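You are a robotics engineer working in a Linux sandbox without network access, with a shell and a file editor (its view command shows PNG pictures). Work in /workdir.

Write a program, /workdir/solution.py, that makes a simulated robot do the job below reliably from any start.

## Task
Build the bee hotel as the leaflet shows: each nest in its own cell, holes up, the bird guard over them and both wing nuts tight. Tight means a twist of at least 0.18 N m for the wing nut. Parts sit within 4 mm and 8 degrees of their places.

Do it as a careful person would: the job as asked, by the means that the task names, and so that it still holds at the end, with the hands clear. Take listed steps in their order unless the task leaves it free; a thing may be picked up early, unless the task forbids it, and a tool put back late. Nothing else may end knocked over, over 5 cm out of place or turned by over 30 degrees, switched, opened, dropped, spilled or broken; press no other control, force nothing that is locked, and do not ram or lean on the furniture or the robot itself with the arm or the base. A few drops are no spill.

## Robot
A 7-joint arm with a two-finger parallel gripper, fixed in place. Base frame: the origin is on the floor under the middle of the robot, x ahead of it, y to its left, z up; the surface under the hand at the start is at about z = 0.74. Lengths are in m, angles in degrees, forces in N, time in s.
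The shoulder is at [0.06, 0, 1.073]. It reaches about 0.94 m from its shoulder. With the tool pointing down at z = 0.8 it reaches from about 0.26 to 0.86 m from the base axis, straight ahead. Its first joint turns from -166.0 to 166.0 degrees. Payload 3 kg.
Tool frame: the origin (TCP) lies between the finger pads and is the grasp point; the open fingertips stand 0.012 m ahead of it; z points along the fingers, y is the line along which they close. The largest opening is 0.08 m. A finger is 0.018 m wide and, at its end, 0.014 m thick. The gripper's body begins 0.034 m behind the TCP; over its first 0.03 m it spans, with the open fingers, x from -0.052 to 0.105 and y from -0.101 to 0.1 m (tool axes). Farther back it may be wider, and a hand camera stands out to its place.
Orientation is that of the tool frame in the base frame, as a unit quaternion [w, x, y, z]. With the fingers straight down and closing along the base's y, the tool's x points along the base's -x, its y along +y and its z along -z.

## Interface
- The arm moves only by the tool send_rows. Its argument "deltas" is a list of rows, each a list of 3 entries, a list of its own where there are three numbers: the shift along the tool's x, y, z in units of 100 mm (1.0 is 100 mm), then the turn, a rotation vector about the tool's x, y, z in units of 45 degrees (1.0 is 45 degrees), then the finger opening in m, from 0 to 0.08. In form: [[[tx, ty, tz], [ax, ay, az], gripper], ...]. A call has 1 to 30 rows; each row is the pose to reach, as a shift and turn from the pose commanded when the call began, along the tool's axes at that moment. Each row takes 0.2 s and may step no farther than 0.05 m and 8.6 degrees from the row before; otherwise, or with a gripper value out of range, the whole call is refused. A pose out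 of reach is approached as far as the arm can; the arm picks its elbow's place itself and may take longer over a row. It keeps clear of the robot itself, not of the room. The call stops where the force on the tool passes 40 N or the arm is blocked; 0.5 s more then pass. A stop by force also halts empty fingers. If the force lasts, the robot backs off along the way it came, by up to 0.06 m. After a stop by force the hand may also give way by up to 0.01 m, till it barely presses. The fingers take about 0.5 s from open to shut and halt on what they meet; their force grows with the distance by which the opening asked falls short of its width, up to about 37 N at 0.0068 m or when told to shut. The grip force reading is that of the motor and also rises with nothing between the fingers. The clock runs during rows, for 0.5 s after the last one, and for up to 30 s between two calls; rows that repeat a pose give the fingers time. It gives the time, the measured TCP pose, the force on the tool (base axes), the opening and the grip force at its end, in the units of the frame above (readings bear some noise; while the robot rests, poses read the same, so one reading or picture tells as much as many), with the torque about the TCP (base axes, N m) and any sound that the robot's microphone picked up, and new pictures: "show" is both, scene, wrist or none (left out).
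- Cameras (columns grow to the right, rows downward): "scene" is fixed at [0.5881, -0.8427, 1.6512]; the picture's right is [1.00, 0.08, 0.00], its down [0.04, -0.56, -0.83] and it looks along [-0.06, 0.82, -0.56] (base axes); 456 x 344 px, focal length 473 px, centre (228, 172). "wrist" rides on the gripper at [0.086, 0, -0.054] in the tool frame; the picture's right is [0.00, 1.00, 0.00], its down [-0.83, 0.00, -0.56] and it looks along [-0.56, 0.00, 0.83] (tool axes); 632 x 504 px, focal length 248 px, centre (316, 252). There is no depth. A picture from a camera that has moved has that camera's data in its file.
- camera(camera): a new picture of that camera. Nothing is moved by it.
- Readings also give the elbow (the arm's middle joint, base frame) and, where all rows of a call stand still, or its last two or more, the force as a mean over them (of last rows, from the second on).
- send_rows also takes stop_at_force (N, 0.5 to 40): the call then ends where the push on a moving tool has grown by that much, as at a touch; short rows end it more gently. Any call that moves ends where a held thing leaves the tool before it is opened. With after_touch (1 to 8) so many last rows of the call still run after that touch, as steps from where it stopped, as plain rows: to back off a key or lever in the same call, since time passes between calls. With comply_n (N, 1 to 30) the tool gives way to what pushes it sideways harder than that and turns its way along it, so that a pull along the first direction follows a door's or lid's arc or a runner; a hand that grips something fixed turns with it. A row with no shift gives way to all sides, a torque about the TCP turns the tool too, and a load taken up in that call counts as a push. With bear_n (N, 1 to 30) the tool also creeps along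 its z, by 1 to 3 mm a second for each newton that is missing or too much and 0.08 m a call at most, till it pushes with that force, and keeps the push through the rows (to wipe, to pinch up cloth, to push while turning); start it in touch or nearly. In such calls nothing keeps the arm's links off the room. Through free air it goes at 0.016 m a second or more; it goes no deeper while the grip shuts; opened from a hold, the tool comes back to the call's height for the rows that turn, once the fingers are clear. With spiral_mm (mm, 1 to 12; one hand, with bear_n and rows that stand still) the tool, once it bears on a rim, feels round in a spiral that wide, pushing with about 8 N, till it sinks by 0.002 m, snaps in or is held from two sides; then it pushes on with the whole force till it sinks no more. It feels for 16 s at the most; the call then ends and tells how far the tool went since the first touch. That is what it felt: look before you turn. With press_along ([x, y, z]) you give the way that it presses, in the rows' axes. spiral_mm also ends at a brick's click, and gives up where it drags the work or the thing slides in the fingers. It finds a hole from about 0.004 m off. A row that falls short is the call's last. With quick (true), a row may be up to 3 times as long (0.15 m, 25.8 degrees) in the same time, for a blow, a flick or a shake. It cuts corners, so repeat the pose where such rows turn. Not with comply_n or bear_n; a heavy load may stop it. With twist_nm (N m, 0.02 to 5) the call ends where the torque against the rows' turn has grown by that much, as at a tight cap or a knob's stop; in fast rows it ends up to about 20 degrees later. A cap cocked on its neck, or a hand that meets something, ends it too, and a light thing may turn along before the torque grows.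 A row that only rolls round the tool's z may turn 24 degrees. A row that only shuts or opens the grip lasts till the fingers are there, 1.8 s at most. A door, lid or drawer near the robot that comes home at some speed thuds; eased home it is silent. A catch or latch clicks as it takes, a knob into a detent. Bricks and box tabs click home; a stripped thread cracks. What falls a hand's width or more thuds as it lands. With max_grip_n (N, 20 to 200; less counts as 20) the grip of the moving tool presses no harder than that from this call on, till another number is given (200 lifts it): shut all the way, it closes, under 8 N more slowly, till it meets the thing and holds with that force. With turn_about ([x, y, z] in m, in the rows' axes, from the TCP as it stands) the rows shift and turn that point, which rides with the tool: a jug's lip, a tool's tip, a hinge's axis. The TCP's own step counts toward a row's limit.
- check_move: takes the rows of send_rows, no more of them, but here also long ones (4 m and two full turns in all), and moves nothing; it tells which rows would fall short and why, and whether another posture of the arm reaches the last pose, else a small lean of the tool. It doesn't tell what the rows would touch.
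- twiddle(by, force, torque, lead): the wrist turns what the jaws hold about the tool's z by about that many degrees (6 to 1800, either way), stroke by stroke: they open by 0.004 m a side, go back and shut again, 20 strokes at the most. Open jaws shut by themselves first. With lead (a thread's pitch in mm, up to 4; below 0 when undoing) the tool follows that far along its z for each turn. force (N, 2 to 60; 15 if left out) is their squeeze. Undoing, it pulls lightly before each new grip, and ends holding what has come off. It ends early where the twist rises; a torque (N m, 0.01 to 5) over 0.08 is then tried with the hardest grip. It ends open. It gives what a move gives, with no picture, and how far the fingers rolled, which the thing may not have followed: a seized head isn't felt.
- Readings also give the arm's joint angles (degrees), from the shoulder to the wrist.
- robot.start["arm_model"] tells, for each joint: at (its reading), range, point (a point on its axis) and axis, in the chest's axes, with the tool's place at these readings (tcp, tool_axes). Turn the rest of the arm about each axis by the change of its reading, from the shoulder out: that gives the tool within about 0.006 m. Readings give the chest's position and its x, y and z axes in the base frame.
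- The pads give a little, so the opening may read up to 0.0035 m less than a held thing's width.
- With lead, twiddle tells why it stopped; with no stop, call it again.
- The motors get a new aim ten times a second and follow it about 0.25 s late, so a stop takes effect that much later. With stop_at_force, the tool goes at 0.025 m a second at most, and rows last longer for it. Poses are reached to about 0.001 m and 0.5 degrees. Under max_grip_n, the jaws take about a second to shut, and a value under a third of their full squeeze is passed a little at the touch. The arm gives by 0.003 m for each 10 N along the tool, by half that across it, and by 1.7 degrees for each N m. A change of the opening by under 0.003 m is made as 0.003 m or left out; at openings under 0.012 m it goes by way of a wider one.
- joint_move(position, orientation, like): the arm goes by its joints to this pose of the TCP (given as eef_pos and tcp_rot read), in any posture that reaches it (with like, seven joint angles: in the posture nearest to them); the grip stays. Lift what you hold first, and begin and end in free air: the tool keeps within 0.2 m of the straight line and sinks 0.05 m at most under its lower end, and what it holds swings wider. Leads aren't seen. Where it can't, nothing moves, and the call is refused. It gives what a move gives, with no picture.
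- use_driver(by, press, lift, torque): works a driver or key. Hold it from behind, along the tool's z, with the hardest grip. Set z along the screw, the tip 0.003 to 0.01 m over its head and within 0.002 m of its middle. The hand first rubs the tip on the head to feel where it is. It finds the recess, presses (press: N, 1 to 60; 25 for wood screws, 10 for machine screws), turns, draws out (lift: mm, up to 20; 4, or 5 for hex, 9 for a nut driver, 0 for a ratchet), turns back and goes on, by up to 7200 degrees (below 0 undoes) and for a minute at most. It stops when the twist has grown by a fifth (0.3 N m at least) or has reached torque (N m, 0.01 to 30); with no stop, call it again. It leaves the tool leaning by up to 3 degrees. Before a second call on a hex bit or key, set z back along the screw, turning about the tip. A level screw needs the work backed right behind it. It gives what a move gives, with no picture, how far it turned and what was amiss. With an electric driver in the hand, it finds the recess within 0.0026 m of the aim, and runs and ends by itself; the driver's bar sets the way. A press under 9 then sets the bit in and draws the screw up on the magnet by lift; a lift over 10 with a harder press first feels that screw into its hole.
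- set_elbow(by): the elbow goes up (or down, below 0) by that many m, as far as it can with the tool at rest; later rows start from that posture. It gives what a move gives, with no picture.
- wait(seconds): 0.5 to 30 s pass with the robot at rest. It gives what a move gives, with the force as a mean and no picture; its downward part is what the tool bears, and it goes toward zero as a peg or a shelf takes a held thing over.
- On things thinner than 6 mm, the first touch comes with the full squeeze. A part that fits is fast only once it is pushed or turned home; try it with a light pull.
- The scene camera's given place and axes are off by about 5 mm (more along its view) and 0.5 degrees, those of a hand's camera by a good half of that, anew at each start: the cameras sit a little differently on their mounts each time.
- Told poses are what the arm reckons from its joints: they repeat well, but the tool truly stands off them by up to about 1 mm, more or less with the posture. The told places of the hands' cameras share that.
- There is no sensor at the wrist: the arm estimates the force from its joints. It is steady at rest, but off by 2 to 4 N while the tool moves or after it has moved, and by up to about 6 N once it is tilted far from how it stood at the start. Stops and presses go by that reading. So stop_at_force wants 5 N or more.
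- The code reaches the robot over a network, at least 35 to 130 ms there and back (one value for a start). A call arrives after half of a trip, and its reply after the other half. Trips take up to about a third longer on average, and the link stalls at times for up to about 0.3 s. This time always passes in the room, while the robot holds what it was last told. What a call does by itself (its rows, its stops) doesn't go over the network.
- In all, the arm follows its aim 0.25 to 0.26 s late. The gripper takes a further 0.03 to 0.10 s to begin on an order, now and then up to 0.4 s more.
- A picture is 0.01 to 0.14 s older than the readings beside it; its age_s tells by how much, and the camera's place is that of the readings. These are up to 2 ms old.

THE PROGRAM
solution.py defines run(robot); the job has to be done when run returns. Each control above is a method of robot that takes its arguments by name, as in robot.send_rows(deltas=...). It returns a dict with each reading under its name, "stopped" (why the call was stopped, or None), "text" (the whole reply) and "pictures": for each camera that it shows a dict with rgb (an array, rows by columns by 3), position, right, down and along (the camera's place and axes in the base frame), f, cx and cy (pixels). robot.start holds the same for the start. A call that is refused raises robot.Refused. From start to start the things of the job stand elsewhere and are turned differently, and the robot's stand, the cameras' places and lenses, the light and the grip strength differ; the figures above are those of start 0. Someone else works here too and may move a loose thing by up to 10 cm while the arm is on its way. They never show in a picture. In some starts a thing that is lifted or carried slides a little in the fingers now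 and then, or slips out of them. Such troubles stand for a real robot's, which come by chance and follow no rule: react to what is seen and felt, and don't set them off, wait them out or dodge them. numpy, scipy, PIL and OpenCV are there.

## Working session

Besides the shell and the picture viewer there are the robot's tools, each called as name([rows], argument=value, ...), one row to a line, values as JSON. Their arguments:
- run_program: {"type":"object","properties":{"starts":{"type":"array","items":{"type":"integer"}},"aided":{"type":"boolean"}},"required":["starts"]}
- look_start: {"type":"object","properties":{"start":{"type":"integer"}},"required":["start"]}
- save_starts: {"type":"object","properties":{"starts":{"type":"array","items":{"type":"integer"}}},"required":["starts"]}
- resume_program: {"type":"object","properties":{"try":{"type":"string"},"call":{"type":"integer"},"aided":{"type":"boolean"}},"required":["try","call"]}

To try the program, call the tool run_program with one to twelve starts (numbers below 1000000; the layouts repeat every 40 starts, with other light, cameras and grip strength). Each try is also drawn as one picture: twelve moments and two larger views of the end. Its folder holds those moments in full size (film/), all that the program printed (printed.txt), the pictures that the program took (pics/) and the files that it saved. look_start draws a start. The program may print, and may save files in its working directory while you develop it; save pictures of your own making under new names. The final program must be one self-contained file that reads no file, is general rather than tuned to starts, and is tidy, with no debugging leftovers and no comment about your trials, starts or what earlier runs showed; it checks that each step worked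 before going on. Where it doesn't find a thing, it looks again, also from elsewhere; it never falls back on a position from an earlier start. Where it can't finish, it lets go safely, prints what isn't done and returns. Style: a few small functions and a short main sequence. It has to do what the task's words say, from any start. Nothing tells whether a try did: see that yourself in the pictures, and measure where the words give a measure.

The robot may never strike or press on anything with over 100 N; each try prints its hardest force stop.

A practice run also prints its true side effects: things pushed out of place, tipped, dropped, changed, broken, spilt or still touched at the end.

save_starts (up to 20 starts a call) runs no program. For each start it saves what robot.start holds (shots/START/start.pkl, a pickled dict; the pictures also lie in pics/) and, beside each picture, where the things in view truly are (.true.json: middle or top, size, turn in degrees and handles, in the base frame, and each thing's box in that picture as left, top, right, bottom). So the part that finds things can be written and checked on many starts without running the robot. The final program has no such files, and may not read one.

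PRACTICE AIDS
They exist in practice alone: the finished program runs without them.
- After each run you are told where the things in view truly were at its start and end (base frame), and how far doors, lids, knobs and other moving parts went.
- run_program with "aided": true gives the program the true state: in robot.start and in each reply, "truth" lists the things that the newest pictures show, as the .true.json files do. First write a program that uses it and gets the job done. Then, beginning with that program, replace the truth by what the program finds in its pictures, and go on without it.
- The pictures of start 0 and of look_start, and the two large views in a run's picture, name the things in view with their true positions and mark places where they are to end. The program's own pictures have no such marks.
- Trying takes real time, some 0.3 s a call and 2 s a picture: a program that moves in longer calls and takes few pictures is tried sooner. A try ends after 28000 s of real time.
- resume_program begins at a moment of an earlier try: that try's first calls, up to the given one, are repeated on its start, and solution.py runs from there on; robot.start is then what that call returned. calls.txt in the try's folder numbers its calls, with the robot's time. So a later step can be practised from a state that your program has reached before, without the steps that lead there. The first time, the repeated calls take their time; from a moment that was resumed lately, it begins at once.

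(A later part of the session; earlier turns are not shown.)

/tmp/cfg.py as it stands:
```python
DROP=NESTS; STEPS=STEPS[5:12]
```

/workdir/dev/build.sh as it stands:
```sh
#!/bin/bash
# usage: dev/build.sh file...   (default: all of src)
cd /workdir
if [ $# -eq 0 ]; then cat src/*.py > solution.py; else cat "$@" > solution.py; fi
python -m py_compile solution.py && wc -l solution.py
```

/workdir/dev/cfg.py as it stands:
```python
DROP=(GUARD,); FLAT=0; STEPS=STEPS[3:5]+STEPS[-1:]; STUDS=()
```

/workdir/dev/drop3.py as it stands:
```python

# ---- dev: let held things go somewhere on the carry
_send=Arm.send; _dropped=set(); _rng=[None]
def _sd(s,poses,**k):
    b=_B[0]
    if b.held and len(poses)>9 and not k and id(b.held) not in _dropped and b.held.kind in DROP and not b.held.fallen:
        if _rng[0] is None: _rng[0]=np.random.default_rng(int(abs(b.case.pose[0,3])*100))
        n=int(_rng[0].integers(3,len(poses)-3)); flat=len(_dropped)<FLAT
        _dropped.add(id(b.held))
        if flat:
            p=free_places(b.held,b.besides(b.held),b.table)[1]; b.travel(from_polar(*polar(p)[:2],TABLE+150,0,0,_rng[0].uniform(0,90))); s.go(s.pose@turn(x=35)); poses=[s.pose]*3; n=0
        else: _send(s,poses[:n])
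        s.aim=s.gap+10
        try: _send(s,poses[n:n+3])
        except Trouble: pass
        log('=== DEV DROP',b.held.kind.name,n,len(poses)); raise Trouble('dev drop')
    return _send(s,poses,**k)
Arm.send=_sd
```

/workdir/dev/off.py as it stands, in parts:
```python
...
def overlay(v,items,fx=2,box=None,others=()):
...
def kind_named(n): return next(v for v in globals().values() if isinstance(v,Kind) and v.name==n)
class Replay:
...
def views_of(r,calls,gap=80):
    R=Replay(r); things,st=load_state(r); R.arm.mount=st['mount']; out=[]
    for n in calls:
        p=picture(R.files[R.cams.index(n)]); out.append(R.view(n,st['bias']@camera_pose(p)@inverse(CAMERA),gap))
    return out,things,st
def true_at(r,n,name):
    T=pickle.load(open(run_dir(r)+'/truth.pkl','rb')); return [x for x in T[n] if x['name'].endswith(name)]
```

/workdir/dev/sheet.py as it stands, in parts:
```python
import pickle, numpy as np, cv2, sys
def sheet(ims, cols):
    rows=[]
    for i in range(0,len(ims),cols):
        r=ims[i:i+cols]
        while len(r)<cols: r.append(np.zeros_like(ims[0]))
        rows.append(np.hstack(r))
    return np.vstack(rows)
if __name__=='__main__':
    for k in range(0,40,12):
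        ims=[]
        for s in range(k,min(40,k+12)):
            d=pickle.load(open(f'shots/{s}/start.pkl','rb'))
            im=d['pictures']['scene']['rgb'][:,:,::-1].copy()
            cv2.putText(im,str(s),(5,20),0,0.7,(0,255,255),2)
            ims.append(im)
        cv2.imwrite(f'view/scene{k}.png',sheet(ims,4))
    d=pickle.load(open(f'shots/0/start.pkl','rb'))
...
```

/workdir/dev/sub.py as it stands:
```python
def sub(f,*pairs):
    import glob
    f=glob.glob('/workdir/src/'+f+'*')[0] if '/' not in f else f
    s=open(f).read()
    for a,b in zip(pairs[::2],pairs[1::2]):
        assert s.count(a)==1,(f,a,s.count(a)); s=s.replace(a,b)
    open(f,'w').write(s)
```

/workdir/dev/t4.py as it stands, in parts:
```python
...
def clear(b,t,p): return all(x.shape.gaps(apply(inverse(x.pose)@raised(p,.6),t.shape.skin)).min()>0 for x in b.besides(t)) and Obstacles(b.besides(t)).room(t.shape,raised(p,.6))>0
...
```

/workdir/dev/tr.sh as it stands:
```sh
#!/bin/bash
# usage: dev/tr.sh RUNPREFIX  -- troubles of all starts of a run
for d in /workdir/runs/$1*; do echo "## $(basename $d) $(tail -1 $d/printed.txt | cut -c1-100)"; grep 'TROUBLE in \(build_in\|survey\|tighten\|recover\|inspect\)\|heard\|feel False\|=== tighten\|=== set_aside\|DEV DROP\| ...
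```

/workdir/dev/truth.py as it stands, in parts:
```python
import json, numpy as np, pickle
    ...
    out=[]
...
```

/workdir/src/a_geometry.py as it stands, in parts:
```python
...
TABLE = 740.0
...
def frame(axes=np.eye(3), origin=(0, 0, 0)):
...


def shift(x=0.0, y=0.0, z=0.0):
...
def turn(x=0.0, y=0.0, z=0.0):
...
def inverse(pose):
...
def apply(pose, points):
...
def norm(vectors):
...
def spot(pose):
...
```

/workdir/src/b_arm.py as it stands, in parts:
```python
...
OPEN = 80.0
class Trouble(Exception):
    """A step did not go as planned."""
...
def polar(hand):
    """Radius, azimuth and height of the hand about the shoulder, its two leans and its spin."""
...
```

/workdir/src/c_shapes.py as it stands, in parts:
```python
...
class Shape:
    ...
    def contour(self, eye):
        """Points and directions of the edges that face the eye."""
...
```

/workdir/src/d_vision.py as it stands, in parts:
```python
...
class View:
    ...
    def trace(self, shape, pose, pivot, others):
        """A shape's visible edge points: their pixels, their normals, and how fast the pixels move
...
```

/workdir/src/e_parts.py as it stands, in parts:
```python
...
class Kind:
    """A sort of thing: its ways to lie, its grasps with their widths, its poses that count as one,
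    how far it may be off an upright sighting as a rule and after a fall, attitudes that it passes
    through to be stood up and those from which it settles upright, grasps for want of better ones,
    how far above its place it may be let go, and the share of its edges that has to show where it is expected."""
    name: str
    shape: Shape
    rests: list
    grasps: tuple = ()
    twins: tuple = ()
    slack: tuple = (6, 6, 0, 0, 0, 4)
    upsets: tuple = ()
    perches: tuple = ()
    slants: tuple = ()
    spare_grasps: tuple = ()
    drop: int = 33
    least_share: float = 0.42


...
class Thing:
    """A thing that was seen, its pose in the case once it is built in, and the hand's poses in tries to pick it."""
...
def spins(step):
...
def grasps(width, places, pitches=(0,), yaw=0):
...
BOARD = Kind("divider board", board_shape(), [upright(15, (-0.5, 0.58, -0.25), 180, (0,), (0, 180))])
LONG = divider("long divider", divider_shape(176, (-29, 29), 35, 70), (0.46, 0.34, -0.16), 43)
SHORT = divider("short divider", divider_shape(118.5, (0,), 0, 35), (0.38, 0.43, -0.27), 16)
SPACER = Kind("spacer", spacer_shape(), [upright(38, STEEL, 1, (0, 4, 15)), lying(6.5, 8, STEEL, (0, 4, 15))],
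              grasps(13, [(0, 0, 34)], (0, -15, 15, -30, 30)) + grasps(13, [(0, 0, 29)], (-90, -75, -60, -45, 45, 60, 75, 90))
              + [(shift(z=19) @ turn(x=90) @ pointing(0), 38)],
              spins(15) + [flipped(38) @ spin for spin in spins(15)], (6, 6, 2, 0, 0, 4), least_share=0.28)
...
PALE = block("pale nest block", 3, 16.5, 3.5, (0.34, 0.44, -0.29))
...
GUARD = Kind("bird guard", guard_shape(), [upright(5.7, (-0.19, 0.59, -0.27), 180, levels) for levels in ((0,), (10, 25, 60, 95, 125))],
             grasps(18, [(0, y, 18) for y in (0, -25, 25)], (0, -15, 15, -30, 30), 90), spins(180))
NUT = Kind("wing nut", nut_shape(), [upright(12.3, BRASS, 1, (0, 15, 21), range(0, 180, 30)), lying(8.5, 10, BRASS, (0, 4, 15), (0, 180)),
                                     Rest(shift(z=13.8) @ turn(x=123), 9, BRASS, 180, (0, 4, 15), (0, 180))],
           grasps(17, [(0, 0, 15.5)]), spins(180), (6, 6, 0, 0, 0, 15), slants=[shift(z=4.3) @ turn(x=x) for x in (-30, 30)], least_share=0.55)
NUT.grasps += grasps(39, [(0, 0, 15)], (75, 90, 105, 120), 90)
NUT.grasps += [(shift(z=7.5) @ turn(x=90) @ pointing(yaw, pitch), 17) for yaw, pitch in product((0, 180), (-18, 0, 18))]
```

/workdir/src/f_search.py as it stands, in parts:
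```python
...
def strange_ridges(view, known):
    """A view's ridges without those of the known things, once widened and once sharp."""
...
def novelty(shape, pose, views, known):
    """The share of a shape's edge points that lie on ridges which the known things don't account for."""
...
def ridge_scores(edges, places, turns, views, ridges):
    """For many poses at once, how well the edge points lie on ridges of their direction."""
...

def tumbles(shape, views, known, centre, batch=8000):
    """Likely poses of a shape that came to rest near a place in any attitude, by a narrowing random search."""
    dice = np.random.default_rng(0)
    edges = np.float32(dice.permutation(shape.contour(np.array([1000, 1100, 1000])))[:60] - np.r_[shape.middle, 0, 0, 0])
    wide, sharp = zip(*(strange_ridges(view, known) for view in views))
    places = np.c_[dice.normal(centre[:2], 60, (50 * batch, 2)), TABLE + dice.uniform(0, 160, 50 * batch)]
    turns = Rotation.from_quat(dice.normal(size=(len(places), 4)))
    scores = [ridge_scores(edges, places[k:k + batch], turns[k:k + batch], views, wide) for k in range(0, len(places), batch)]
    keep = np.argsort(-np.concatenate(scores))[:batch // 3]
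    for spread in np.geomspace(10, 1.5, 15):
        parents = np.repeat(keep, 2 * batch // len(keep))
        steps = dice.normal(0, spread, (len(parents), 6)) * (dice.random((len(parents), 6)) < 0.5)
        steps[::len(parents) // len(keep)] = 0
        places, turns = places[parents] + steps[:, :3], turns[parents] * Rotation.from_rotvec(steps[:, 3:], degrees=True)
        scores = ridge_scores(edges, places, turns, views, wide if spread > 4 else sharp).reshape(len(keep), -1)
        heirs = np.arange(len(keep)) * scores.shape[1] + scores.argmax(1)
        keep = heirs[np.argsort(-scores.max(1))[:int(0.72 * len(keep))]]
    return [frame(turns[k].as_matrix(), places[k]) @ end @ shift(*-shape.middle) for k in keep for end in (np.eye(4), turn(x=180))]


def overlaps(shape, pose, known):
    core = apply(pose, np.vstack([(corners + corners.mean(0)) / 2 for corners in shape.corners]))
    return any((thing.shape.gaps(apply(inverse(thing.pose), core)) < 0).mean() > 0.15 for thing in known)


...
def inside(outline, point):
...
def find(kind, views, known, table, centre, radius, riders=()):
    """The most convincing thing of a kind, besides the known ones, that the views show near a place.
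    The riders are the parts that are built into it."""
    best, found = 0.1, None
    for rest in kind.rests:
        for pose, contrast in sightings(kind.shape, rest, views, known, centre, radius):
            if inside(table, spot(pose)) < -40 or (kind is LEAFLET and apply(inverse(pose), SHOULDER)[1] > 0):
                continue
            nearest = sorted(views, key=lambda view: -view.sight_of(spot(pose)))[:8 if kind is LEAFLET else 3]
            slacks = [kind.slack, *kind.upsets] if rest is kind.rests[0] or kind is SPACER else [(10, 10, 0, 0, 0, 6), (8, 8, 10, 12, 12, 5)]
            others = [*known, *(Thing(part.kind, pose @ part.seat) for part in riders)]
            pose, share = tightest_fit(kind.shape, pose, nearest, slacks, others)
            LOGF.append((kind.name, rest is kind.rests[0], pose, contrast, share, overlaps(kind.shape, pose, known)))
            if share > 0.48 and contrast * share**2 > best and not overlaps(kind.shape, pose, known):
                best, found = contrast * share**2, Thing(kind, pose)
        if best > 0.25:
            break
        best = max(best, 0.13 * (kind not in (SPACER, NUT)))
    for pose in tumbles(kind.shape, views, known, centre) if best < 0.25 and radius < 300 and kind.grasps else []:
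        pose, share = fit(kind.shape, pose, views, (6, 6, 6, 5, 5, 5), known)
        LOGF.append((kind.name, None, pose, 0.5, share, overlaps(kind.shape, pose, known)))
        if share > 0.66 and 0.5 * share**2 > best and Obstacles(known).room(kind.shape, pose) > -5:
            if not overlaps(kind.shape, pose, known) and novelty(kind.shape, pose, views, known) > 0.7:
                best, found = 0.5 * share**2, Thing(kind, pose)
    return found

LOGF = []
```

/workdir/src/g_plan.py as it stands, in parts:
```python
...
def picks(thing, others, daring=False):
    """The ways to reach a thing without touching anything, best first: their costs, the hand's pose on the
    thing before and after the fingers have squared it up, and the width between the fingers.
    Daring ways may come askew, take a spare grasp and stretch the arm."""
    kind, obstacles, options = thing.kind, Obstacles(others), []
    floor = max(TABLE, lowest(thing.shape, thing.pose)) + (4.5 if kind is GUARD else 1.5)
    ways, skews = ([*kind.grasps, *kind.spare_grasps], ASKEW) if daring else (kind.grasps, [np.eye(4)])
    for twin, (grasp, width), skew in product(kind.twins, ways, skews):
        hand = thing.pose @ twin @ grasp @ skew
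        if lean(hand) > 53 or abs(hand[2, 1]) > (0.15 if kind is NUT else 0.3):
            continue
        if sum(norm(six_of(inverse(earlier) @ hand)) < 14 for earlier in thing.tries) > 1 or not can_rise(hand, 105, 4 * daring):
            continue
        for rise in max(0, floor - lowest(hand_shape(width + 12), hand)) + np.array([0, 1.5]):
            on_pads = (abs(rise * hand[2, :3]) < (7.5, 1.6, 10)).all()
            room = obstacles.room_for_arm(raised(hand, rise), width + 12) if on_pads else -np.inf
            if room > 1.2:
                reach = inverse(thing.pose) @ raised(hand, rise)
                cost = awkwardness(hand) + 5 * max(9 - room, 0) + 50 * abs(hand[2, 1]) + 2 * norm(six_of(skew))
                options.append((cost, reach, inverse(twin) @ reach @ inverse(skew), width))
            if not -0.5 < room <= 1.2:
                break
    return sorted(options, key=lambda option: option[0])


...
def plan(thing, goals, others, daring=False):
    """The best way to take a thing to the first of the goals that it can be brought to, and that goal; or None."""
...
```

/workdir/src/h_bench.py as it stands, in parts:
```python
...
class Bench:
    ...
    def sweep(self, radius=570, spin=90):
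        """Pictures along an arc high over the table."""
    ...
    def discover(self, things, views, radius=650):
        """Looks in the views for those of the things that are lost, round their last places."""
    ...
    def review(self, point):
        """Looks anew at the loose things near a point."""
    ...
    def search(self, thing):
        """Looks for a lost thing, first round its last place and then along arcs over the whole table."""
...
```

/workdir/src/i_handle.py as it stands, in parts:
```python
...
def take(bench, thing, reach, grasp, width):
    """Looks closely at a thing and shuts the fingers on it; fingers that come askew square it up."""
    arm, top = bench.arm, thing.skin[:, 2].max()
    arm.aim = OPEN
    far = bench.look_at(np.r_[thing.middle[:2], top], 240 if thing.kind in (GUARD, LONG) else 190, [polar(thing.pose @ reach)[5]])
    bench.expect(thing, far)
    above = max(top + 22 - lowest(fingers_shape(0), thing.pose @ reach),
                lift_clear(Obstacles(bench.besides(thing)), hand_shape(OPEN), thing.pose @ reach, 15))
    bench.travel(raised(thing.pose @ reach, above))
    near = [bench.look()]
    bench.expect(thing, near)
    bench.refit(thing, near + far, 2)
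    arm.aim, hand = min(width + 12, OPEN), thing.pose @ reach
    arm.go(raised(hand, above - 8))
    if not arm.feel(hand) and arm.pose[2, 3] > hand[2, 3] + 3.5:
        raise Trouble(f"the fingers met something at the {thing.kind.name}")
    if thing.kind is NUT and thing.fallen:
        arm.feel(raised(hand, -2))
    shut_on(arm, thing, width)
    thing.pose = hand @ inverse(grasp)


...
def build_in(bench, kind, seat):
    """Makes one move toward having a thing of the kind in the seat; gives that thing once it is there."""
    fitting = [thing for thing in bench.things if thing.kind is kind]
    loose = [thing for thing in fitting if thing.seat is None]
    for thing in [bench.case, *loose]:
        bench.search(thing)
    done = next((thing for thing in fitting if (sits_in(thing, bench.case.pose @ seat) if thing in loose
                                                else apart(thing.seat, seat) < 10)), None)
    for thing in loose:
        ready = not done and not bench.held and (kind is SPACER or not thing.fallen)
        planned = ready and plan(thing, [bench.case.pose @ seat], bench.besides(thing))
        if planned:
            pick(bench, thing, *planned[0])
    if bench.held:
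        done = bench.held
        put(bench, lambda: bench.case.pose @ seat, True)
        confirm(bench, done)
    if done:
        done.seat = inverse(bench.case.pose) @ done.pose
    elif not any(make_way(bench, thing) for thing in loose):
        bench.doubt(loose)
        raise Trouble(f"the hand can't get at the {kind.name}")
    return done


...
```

```bash
cd /workdir; python - <<'EOF'
import sys; sys.path.insert(0,'dev')
from sub import sub
s=open('src/f_search.py').read()
a=s.index('def tumbles'); b=s.index('def overlaps')
s=s[:a]+'''def tumbles(kind, views, known, centre, batch=8000):
    """Likely poses of a thing that came to rest near a place in any attitude, by a narrowing random search.
    A guess is a turn, a level place and the height of the thing's lowest point over the table."""
    dice, shape, count = np.random.default_rng(0), kind.shape, 50 * batch
    edges = np.float32(dice.permutation(shape.contour(np.array([1000, 1100, 1000])))[:60] - np.r_[shape.middle, 0, 0, 0])
    corners = np.vstack(shape.corners) - shape.middle
    wide, sharp = zip(*(strange_ridges(view, known) for view in views))

    def middles(places, turns):
        return np.c_[places[:, :2], TABLE + places[:, 2].clip(0) - (turns.as_matrix()[:, 2] @ corners.T).min(1)]

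    def rate(places, turns, ridges):
        return ridge_scores(edges, middles(places, turns), turns, views, ridges)

    tilts = np.degrees(np.arccos(dice.uniform(np.cos(np.radians(kind.most_tilt)), 1, count)))
    turns = Rotation.from_euler("zxz", np.c_[dice.uniform(0, 360, count), tilts, dice.uniform(0, 360, count)], degrees=True)
    places = np.c_[dice.normal(centre[:2], max(60, 0.75 * norm(corners).max()), (count, 2)), dice.uniform(-80, 130, count).clip(0)]
    scores = [rate(places[k:k + batch], turns[k:k + batch], wide) for k in range(0, count, batch)]
    keep = np.argsort(-np.concatenate(scores))[:batch // 3]
    for spread in np.geomspace(10, 1.5, 15):
        parents = np.repeat(keep, 2 * batch // len(keep))
        steps = dice.normal(0, spread, (len(parents), 6)) * (dice.random((len(parents), 6)) < 0.5)
        steps[::len(parents) // len(keep)] = 0
        places, turns = places[parents] + steps[:, :3], turns[parents] * Rotation.from_rotvec(steps[:, 3:], degrees=True)
        scores = rate(places, turns, wide if spread > 4 else sharp).reshape(len(keep), -1)
        heirs = np.arange(len(keep)) * scores.shape[1] + scores.argmax(1)
        keep = heirs[np.argsort(-scores.max(1))[:int(0.72 * len(keep))]]
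    return [frame(axes, middle) @ end @ shift(*-shape.middle) for end in (np.eye(4), turn(x=180))
            for axes, middle in zip(turns[keep].as_matrix(), middles(places[keep], turns[keep]))]


'''+s[b:]
s=s.replace('tumbles(kind.shape, views','tumbles(kind, views')
open('src/f_search.py','w').write(s)
sub('e_','''    """A sort of thing: its ways to lie, its grasps with their widths, its poses that count as one,
    how far it may be off an upright sighting as a rule and after a fall, attitudes that it passes
    through to be stood up and those from which it settles upright, grasps for want of better ones,
    how far above its place it may be let go, and the share of its edges that has to show where it is expected."""
    name: str
    shape: Shape
    rests: list
    grasps: tuple = ()
    twins: tuple = ()
    slack: tuple = (6, 6, 0, 0, 0, 4)
    upsets: tuple = ()
    perches: tuple = ()
    slants: tuple = ()
    spare_grasps: tuple = ()
    drop: int = 33
    least_share: float = 0.42
''','''    """A sort of thing."""
    name: str
    shape: Shape
    rests: list
    grasps: tuple = ()                  # poses of the hand on it, each with its width between the fingers
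    twins: tuple = ()                   # its poses that count as one
    slack: tuple = (6, 6, 0, 0, 0, 4)   # how far it may be off an upright sighting
    upsets: tuple = ()                  # the same after a fall
    perches: tuple = ()                 # attitudes that it passes through to be stood up
    slants: tuple = ()                  # attitudes from which it settles upright
    spare_grasps: tuple = ()            # for want of better ones
    drop: int = 33                      # how far above its place it may be let go
    least_share: float = 0.42           # of its edges that has to show where it is expected
    most_tilt: int = 180                # in which it is sought after a fall
    most_slope: float = 0.3             # of the line along which the fingers close on it
''',
'''(0, -15, 15, -30, 30), 90), spins(180))''','''(0, -15, 15, -30, 30), 90), spins(180), most_tilt=55, most_slope=0.75)''',
'''           grasps(17, [(0, 0, 15.5)]), spins(180), (6, 6, 0, 0, 0, 15), slants=[shift(z=4.3) @ turn(x=x) for x in (-30, 30)], least_share=0.55)''',
'''           grasps(17, [(0, 0, 15.5)]), spins(180), (6, 6, 0, 0, 0, 15),
           slants=[shift(z=4.3) @ turn(x=x) for x in (-30, 30)], least_share=0.55, most_slope=0.15)''')
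sub('g_','''abs(hand[2, 1]) > (0.15 if kind is NUT else 0.3)''','''abs(hand[2, 1]) > kind.most_slope''')
sub('i_','''    arm.aim, hand = min(width + 12, OPEN), thing.pose @ reach
''','''    hand = thing.pose @ reach
    arm.aim = min(width + max(12, 42 * abs(hand[2, 1])), OPEN)
''','''(kind is SPACER or not thing.fallen)''','''(kind in (SPACER, GUARD) or not thing.fallen)''')
EOF
cat > dev/t7.py <<'EOF'
exec(open('/workdir/dev/off.py').read())
for r in ('045_start2','045_start5'):
  for calls,rad in (((76,78,80),200),((83,85,87),200)):
    V,things,st=views_of(r,calls)
    g=[t for t in things if t.kind is GUARD][0]
    known=[t for t in things if t is not g and not t.lost]
    LOGF.clear(); t0=time.time(); tr=true_at(r,80,'guard')[0]; c=1000*np.array(tr['centre'])
    f=find(GUARD,V,known,st['table'],g.middle,rad)
    print(r,tr['tilt'],c-g.middle,f and (f.middle-c,np.degrees(np.arccos(f.pose[2,2]))),round(time.time()-t0,1))
    if f:
        p=plan(f,[things[0].pose@shift(0,0,120.5)],known); print(p and polar(f.pose@p[0][0]), len(picks(f,known)), novelty(GUARD.shape,f.pose,V,known))
EOF
python dev/t7.py; grep -c . runs/0*/log.txt | wc -l; grep -h "find" runs/0[34]*/log.txt | grep "(0\.[0-9]*, 0.5, " | grep -v None | wc -l
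```

```text
045_start2 35 [  95.59  -38.11 -107.85] (array([-308.22, -169.56,   14.23]), np.float64(145.9871569139798)) 12.8
None 0 0.7276785714285714
045_start2 35 [  95.59  -38.11 -107.85] (array([-0.41, -0.06, -0.35]), np.float64(34.73243934238347)) 12.5
[665.87  35.72 822.29  21.93  26.93  68.43] 14 0.8172635445362718
045_start5 33 [ 147.56  -59.02 -118.85] (array([ 0.32,  0.58, -0.86]), np.float64(32.82041379463934)) 13.0
[685.31  37.55 806.66  29.4   14.6   26.43] 8 0.8802521008403361
045_start5 33 [ 147.56  -59.02 -118.85] (array([ 0.19,  0.55, -0.63]), np.float64(32.844863959544035)) 13.1
[685.18  37.56 806.87  29.44  14.56  26.45] 8 0.8913502109704642
142
132
```

```bash
cd /workdir; cat > dev/t7.py <<'EOF'
exec(open('/workdir/dev/off.py').read())
def seen(shape,pose,views,known): return [round(len(v.trace(shape,pose,pose,known)[0])/len(shape.contour(apply(inverse(pose),spot(v.camera)))),2) for v in views]
r='045_start2'
V,things,st=views_of(r,(76,78,80))
g=[t for t in things if t.kind is GUARD][0]
known=[t for t in things if t is not g and not t.lost]
f=find(GUARD,V,known,st['table'],g.middle,200)
print(seen(GUARD.shape,f.pose,V,known), inside(st['table'],f.middle))
cv2.imwrite('/workdir/view/a.png',np.hstack([overlay(v,[(GUARD.shape,f.pose)],0.68,others=known) for v in V]))
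EOF
python dev/t7.py; grep -H "find" runs/0[34]*/log.txt | grep "\[(0\.[0-9]*, 0.5, " | grep -v None | sed 's/runs.//; s/.log.txt//; s/array//; s/np.float64//' | awk '{$1=$1};1' | cut -c1-130 | grep -v "wing nut" | grep -v "(1.0))" | head -40
```

```text
[0.21, 0.0, 0.76] 28.535379749219487
031_start22:[277] find short divider (([543., 103., 795.]), (-0.1)) [(0.18, 0.5, 0.6), (0.12, 0.55, 0.46), (0.1, 0.54, 0.44)]
032_start12:[24] find spacer (([522., 369., 748.]), (0.0)) [(0.23, 0.5, 0.68), (0.22, 0.53, 0.65), (0.15, 0.45, 0.57)]
032_start9:[45] find long divider (([534., 236., 769.]), (0.0)) [(0.34, 0.5, 0.82), (0.34, 0.5, 0.82), (0.34, 0.5, 0.82)]
036_start50:[261] find pale nest block (([466., 550., 813.]), (-0.0)) [(0.25, 0.5, 0.7), (0.19, 0.5, 0.62), (0.17, 0.5, 0.59)]
036_start50:[276] find pale nest block (([472., 504., 803.]), (-0.0)) [(0.25, 0.5, 0.71), (0.21, 0.5, 0.64), (0.2, 0.46, 0.66)]
043_start58:[298] find spacer (([297., 628., 748.]), (-0.0)) [(0.22, 0.5, 0.66), (0.21, 0.5, 0.65), (0.21, 0.5, 0.65)]
```

View /workdir/view/a.png

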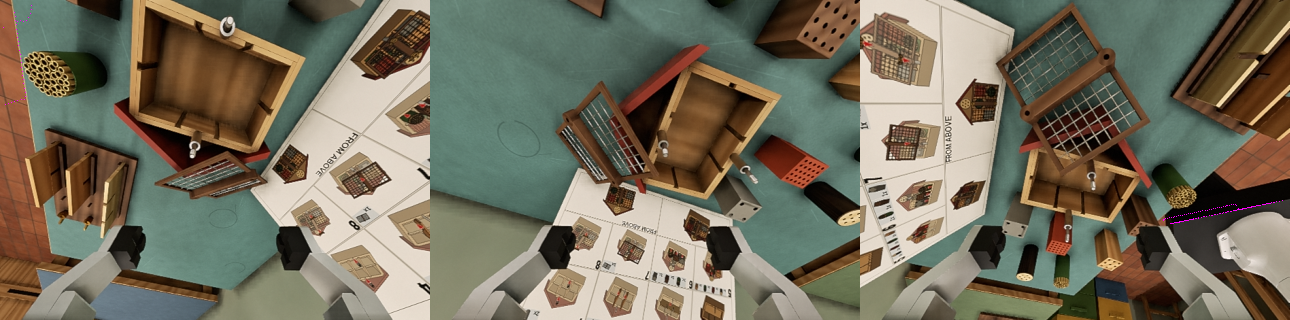

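```bash
cd /workdir; python - <<'EOF'
import sys; sys.path.insert(0,'dev')
from sub import sub
sub('f_','''        scores = rate(places, turns, wide if spread > 4 else sharp).reshape(len(keep), -1)
''','''        scores = rate(places, turns, wide if spread > 4 else sharp).reshape(len(keep), -1)
''','''        return ridge_scores(edges, middles(places, turns), turns, views, ridges)
''','''        return ridge_scores(edges, middles(places, turns), turns, views, ridges) * (norm(places[:, :2] - centre[:2]) < 210)
''')
sub('h_','''        """Looks for a lost thing, first round its last place and then along arcs over the whole table."""
        if thing.lost:
            self.review(thing.middle)
        for radius, spin in ((570, 90), (480, -60), (680, 150)):
            if thing.lost:
                self.discover([thing, *self.things], self.sweep(radius, spin), 800)
        if thing.lost:
            raise Trouble(f"the {thing.kind.name} is nowhere to be seen")
''','''        """Looks for a lost thing round its last place, the case and the board, and along arcs over the whole table."""
        last, board = thing.pose, next(other for other in self.things if other.kind is BOARD)
        for landmark, arc in ((thing, (570, 90)), (self.case, (480, -60)), (board, (680, 150))):
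            if thing.lost:
                thing.pose = shift(*(landmark.middle - thing.middle)) @ thing.pose
                self.review(thing.middle)
            if thing.lost:
                thing.pose = last
                self.discover([thing, *self.things], self.sweep(*arc), 800)
        if thing.lost:
            raise Trouble(f"the {thing.kind.name} is nowhere to be seen")
''')
EOF
cat > dev/t7.py <<'EOF'
exec(open('/workdir/dev/off.py').read())
for r,calls,kind,key in (('045_start2',(76,78,80),GUARD,'guard'),('032_start9',(41,43,45),LONG,'long divider'),('036_start50',(257,259,261),PALE,'pale nest block'),('036_start50',(272,274,276),PALE,'pale nest block'),('031_start22',(273,275,277),SHORT,'short divider')):
    R=Replay(r); n=calls[-1]; calls=R.cams[R.cams.index(n)-2:R.cams.index(n)+1]
    V,things,st=views_of(r,calls)
    F=[f for f in R.F if f['views'][-1][0]==n and f['name']==kind.name]
    f=min(F,key=lambda f:f['share']); known=[Thing(kind_named(a),b) for a,b in f['others']]; centre=apply(f['before'],kind.shape.middle)
    LOGF.clear(); t0=time.time(); T=true_at(r,n,key)
    g=find(kind,V,known,st['table'],centre,200)
    print(r,[(t['centre'],t['tilt']) for t in T],g and (g.middle,np.degrees(np.arccos(g.pose[2,2]))),round(time.time()-t0,1),sorted([round(float(x[4]),2) for x in LOGF if x[1] is None])[::-1][:5])
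EOF
python dev/t7.py
```

```text
045_start2 [([0.6, 0.365, 0.81], 35)] (array([599.49, 364.94, 809.68]), np.float64(34.780595402085396)) 13.8 [0.78, 0.78, 0.67, 0.67, 0.67]
032_start9 [([0.534, 0.236, 0.77], 90)] (array([534.49, 236.38, 768.98]), np.float64(89.53109815452949)) 13.1 [0.84, 0.84, 0.84, 0.83, 0.83]
036_start50 [([0.407, 0.746, 0.765], 90)] (array([407.35, 744.78, 765.  ]), np.float64(89.99999999999868)) 9.5 [0.7, 0.69, 0.62, 0.62, 0.62]
036_start50 [([0.407, 0.746, 0.765], 90)] (array([407.85, 744.59, 765.  ]), np.float64(90.00000000000175)) 9.5 [0.69, 0.67, 0.65, 0.64, 0.61]Traceback (most recent call last):
  File "/workdir/dev/t7.py", line 6, in <module>
    f=min(F,key=lambda f:f['share']); known=[Thing(kind_named(a),b) for a,b in f['others']]; centre=apply(f['before'],kind.shape.middle)
ValueError: min() iterable argument is empty
```

```bash
cd /workdir; dev/build.sh src/*.py dev/instr.py dev/drop3.py dev/cfg.py
```

```text
1721 solution.py
```

run_program(starts=[2,5,7,8], aided=true)

```text
start 2: the program ran to its end; ended at 219 s after 129 calls; force stops 0; side effects: none; picture: runs/046_start2/film.png
truly, at the start (base frame, m): bee hotel case middle [0.468, 0.384, 0.814], turned -128.0 degrees; long divider middle [0.577, 0.124, 0.79], turned -44.0 degrees; short divider middle [0.514, 0.099, 0.79], turned -44.0 degrees; spacer middle [0.637, 0.262, 0.759], turned -32.0 degrees; short divider middle [0.474, 0.057, 0.79], turned -44.0 degrees; spacer middle [0.665, 0.011, 0.774], turned -24.0 degrees; pale nest block middle [0.175, 0.412, 0.785], turned -52.0 degrees; reed bundle middle [0.104, 0.582, 0.785], turned 31.0 degrees; red nest block middle [0.289, 0.51, 0.785], turned -132.0 degrees; grey nest block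 middle [0.386, 0.572, 0.785], turned 47.0 degrees; brown nest block middle [0.288, 0.311, 0.785], turned 49.0 degrees; reed bundle middle [0.357, 0.232, 0.785], turned 11.0 degrees; nest log middle [0.187, 0.661, 0.785], turned 53.0 degrees; bird guard middle [0.806, 0.281, 0.748], turned 148.0 degrees; wing nut middle [0.626, -0.009, 0.772], turned -44.0 degrees; wing nut middle [0.586, -0.051, 0.772], turned -44.0 degrees
truly, at the end (base frame, m): bee hotel case middle [0.468, 0.384, 0.814], turned -128.0 degrees; long divider middle [0.577, 0.124, 0.79], turned -44.0 degrees; short divider middle [0.514, 0.099, 0.79], turned -44.0 degrees; spacer middle [0.488, 0.368, 0.842], turned -39.0 degrees; short divider middle [0.474, 0.057, 0.79], turned -44.0 degrees; spacer middle [0.391, 0.444, 0.842], turned 14.0 degrees; pale nest block middle [0.175, 0.412, 0.785], turned -52.0 degrees; reed bundle middle [0.104, 0.582, 0.785], turned 31.0 degrees; red nest block middle [0.289, 0.51, 0.785], turned -132.0 degrees; grey nest block middle [0.386, 0.572, 0.785], turned 47.0 degrees; brown nest block middle [0.288, 0.311, 0.785], turned 49.0 degrees; reed bundle middle [0.357, 0.232, 0.785], turned 11.0 degrees; nest log middle [0.187, 0.661, 0.785], turned 53.0 degrees; bird guard middle [0.44, 0.406, 0.869], turned -128.0 degrees; wing nut middle [0.626, -0.009, 0.772], turned -44.0 degrees; wing nut middle [0.586, -0.051, 0.772], turned -44.0 degrees
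The bee hotel is built and both wing nuts are tight.

start 5: the program ran to its end; ended at 222 s after 112 calls; force stops 0; side effects: none; picture: runs/046_start5/film.png
truly, at the start (base frame, m): bee hotel case middle [0.455, 0.539, 0.814], turned -46.0 degrees; long divider middle [0.571, 0.267, 0.79], turned -48.0 degrees; short divider middle [0.506, 0.246, 0.79], turned -48.0 degrees; spacer middle [0.705, 0.433, 0.759], turned 120.0 degrees; short divider middle [0.463, 0.208, 0.79], turned -48.0 degrees; spacer middle [0.59, 0.454, 0.759], turned 72.0 degrees; pale nest block middle [0.37, 0.704, 0.785], turned -140.0 degrees; reed bundle middle [0.078, 0.773, 0.785], turned -53.0 degrees; red nest block middle [0.341, 0.353, 0.785], turned 85.0 degrees; grey nest block middle [0.013, 0.694, 0.785], turned -28.0 degrees; brown nest block middle [0.231, 0.716, 0.785], turned 52.0 degrees; reed bundle middle [0.189, 0.633, 0.785], turned -17.0 degrees; nest log middle [0.254, 0.518, 0.785], turned -57.0 degrees; bird guard middle [0.67, 0.35, 0.748], turned -48.0 degrees; wing nut middle [0.611, 0.13, 0.772], turned -48.0 degrees; wing nut middle [0.567, 0.092, 0.772], turned -48.0 degrees
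truly, at the end (base frame, m): bee hotel case middle [0.455, 0.539, 0.814], turned -46.0 degrees; long divider middle [0.571, 0.267, 0.79], turned -48.0 degrees; short divider middle [0.506, 0.246, 0.79], turned -48.0 degrees; spacer middle [0.474, 0.557, 0.842], turned 150.0 degrees; short divider middle [0.463, 0.208, 0.79], turned -48.0 degrees; spacer middle [0.386, 0.473, 0.842], turned 161.0 degrees; pale nest block middle [0.37, 0.704, 0.785], turned -140.0 degrees; red nest block middle [0.341, 0.353, 0.785], turned 85.0 degrees; grey nest block middle [0.013, 0.694, 0.785], turned -28.0 degrees; brown nest block middle [0.231, 0.716, 0.785], turned 52.0 degrees; reed bundle middle [0.189, 0.633, 0.785], turned -17.0 degrees; nest log middle [0.254, 0.518, 0.785], turned -57.0 degrees; bird guard middle [0.429, 0.516, 0.869], turned -46.0 degrees; wing nut middle [0.611, 0.13, 0.772], turned -48.0 degrees; wing nut middle [0.567, 0.092, 0.772], turned -48.0 degrees; leaflet middle [0.638, 0.706, 0.873], turned -52.0 degrees
The bee hotel is built and both wing nuts are tight.

start 7: the program ran to its end; ended at 215 s after 105 calls; force stops 0; side effects: none; picture: runs/046_start7/film.png
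truly, at the start (base frame, m): bee hotel case middle [0.443, 0.408, 0.814], turned -50.0 degrees; long divider middle [0.571, 0.203, 0.79], turned -45.0 degrees; short divider middle [0.507, 0.179, 0.79], turned -45.0 degrees; spacer middle [0.754, 0.287, 0.762], turned -17.0 degrees; short divider middle [0.466, 0.138, 0.79], turned -45.0 degrees; spacer middle [0.713, 0.115, 0.759], turned -59.0 degrees; pale nest block middle [0.109, 0.665, 0.785], turned 117.0 degrees; reed bundle middle [-0.056, 0.644, 0.785], turned 179.0 degrees; red nest block middle [0.238, 0.537, 0.785], turned 47.0 degrees; grey nest block middle [0.401, 0.611, 0.785], turned 83.0 degrees; brown nest block middle [0.164, 0.421, 0.785], turned 104.0 degrees; reed bundle middle [0.347, 0.55, 0.785], turned 134.0 degrees; nest log middle [0.242, 0.763, 0.785], turned 124.0 degrees; bird guard middle [0.705, 0.306, 0.748], turned -33.0 degrees; wing nut middle [0.617, 0.069, 0.772], turned -45.0 degrees; wing nut middle [0.576, 0.028, 0.772], turned -45.0 degrees
truly, at the end (base frame, m): bee hotel case middle [0.443, 0.407, 0.814], turned -50.0 degrees; long divider middle [0.571, 0.203, 0.79], turned -45.0 degrees; short divider middle [0.507, 0.179, 0.79], turned -45.0 degrees; short divider middle [0.466, 0.138, 0.79], turned -45.0 degrees; spacer middle [0.369, 0.346, 0.842], turned 12.0 degrees; pale nest block middle [0.109, 0.665, 0.785], turned 117.0 degrees; reed bundle middle [-0.056, 0.644, 0.785], turned 179.0 degrees; red nest block middle [0.238, 0.537, 0.785], turned 47.0 degrees; grey nest block middle [0.401, 0.611, 0.785], turned 83.0 degrees; brown nest block middle [0.164, 0.421, 0.785], turned 104.0 degrees; reed bundle middle [0.347, 0.55, 0.785], turned 134.0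 degrees; nest log middle [0.242, 0.763, 0.785], turned 124.0 degrees; bird guard middle [0.416, 0.385, 0.869], turned -50.0 degrees; wing nut middle [0.617, 0.069, 0.772], turned -45.0 degrees; wing nut middle [0.576, 0.028, 0.772], turned -45.0 degrees; divider board middle [0.548, 0.138, 0.754], turned -45.0 degrees
The bee hotel is built and both wing nuts are tight.

start 8: the program ran to its end; ended at 178 s after 100 calls; force stops 0; side effects: none; picture: runs/046_start8/film.png
truly, at the start (base frame, m): bee hotel case middle [0.462, 0.43, 0.814], turned 158.0 degrees; long divider middle [0.594, 0.15, 0.79], turned -44.0 degrees; short divider middle [0.531, 0.124, 0.79], turned -44.0 degrees; spacer middle [0.629, 0.289, 0.762], turned -154.0 degrees; short divider middle [0.491, 0.082, 0.79], turned -44.0 degrees; spacer middle [0.623, 0.233, 0.764], turned 171.0 degrees; pale nest block middle [0.399, 0.188, 0.785], turned -88.0 degrees; reed bundle middle [0.026, 0.706, 0.785], turned 137.0 degrees; red nest block middle [0.262, 0.528, 0.785], turned 150.0 degrees; grey nest block middle [0.349, 0.587, 0.785], turned 167.0 degrees; brown nest block middle [0.254, 0.346, 0.785], turned -72.0 degrees; reed bundle middle [0.368, 0.696, 0.785], turned -118.0 degrees; nest log middle [0.141, 0.643, 0.785], turned -175.0 degrees; bird guard middle [0.698, 0.255, 0.748], turned -34.0 degrees; wing nut middle [0.643, 0.017, 0.772], turned -44.0 degrees; wing nut middle [0.603, -0.025, 0.772], turned -44.0 degrees
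truly, at the end (base frame, m): bee hotel case middle [0.463, 0.43, 0.814], turned 158.0 degrees; long divider middle [0.594, 0.15, 0.79], turned -44.0 degrees; short divider middle [0.531, 0.124, 0.79], turned -44.0 degrees; spacer middle [0.453, 0.407, 0.842], turned -132.0 degrees; short divider middle [0.491, 0.082, 0.79], turned -44.0 degrees; pale nest block middle [0.399, 0.188, 0.785], turned -88.0 degrees; reed bundle middle [0.026, 0.706, 0.785], turned 137.0 degrees; red nest block middle [0.262, 0.528, 0.785], turned 150.0 degrees; grey nest block middle [0.349, 0.587, 0.785], turned 167.0 degrees; brown nest block middle [0.254, 0.346, 0.785], turned -72.0 degrees; reed bundle middle [0.368, 0.696, 0.785], turned -118.0 degrees; nest log middle [0.141, 0.643, 0.785], turned -175.0 degrees; bird guard middle [0.476, 0.463, 0.869], turned -22.0 degrees; wing nut middle [0.643, 0.017, 0.772], turned -44.0 degrees; wing nut middle [0.603, -0.025, 0.772], turned -44.0 degrees; leaflet middle [0.755, 0.537, 0.873], turned -51.0 degrees
The bee hotel is built and both wing nuts are tight.
```

```bash
cd /workdir; dev/tr.sh 046 150 10; for s in 2 5 7 8; do grep -E "find bird|DEV DROP|TRUE held bird" runs/046_start$s/log.txt | tail -n +2| head -6 | cut -c1-130; done
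```

```text
## 046_start2 The bee hotel is built and both wing nuts are tight.
[65]  the bird guard is not where it was|[84] heard: thud|[84] DEV DROP bird guard 4 22|[102]  a part slipped out of the fingers|
## 046_start5 The bee hotel is built and both wing nuts are tight.
[71] DEV DROP bird guard 12 17|[86] feel False left [-0.1 0.53 21.47] |[86]  the fingers met something at the bird guard|
## 046_start7 The bee hotel is built and both wing nuts are tight.
[72] DEV DROP bird guard 10 18|[81] lost ['bird guard'] (14.6s)|
## 046_start8 The bee hotel is built and both wing nuts are tight.
[73] heard: thud|[73] DEV DROP bird guard 5 14|
[73]   find bird guard (array([814., 188., 748.]), np.float64(1.0)) [(0.48, 0.55, 0.94), (0.07, 0.29, 0.49), (0.06, 0.28, 0.45)]
[84] === DEV DROP bird guard 4 22
[93]   find bird guard (array([814., 189., 748.]), np.float64(1.0)) [(0.49, 0.57, 0.92), (0.07, 0.29, 0.49), (0.06, 0.28, 0.47)]
[111]   find bird guard (array([817., 189., 748.]), np.float64(1.0)) [(0.49, 0.55, 0.95), (0.08, 0.28, 0.52), (0.06, 0.28, 0.46)]
[122]    TRUE held bird guard err(tool) [0.24 0.33 2.1 ] tilt 5 believed 0.0
[124]    TRUE held bird guard err(tool) [-0.28 -0.21 -0.52] tilt 0 believed 0.0
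[71] === DEV DROP bird guard 12 17
[80]   find bird guard (array([448., 500., 847.]), np.float64(0.6)) [(0.27, 0.5, 0.73), (0.27, 0.5, 0.73), (0.27, 0.5, 0.73)]
[105]    TRUE held bird guard err(tool) [0.4  0.03 0.47] tilt 0 believed 0.0
[107]    TRUE held bird guard err(tool) [ 0.59  0.06 -0.4 ] tilt 0 believed 0.0
[72] === DEV DROP bird guard 10 18
[81]   find bird guard None [(0.17, 0.5, 0.59), (0.17, 0.5, 0.59), (0.17, 0.5, 0.59)]
[88]   find bird guard (array([593., 366., 805.]), np.float64(0.8)) [(0.32, 0.5, 0.8), (0.18, 0.5, 0.61), (0.18, 0.5, 0.6)]
[98]    TRUE held bird guard err(tool) [-0.32  0.29 -0.1 ] tilt 0 believed 0.0
[100]    TRUE held bird guard err(tool) [ 0.33 -0.68 -0.29] tilt 0 believed 0.0
[73] === DEV DROP bird guard 5 14
[82]   find bird guard (array([676., 287., 748.]), np.float64(1.0)) [(0.56, 0.63, 0.94), (0.07, 0.29, 0.49), (0.06, 0.31, 0.44)]
[93]    TRUE held bird guard err(tool) [-0.76  0.37  0.74] tilt 0 believed 0.0
[95]    TRUE held bird guard err(tool) [-0.32  0.34 -0.67] tilt 0 believed 0.0
```

```bash
cd /workdir; dev/build.sh src/*.py dev/instr.py
```

```text
1702 solution.py
```

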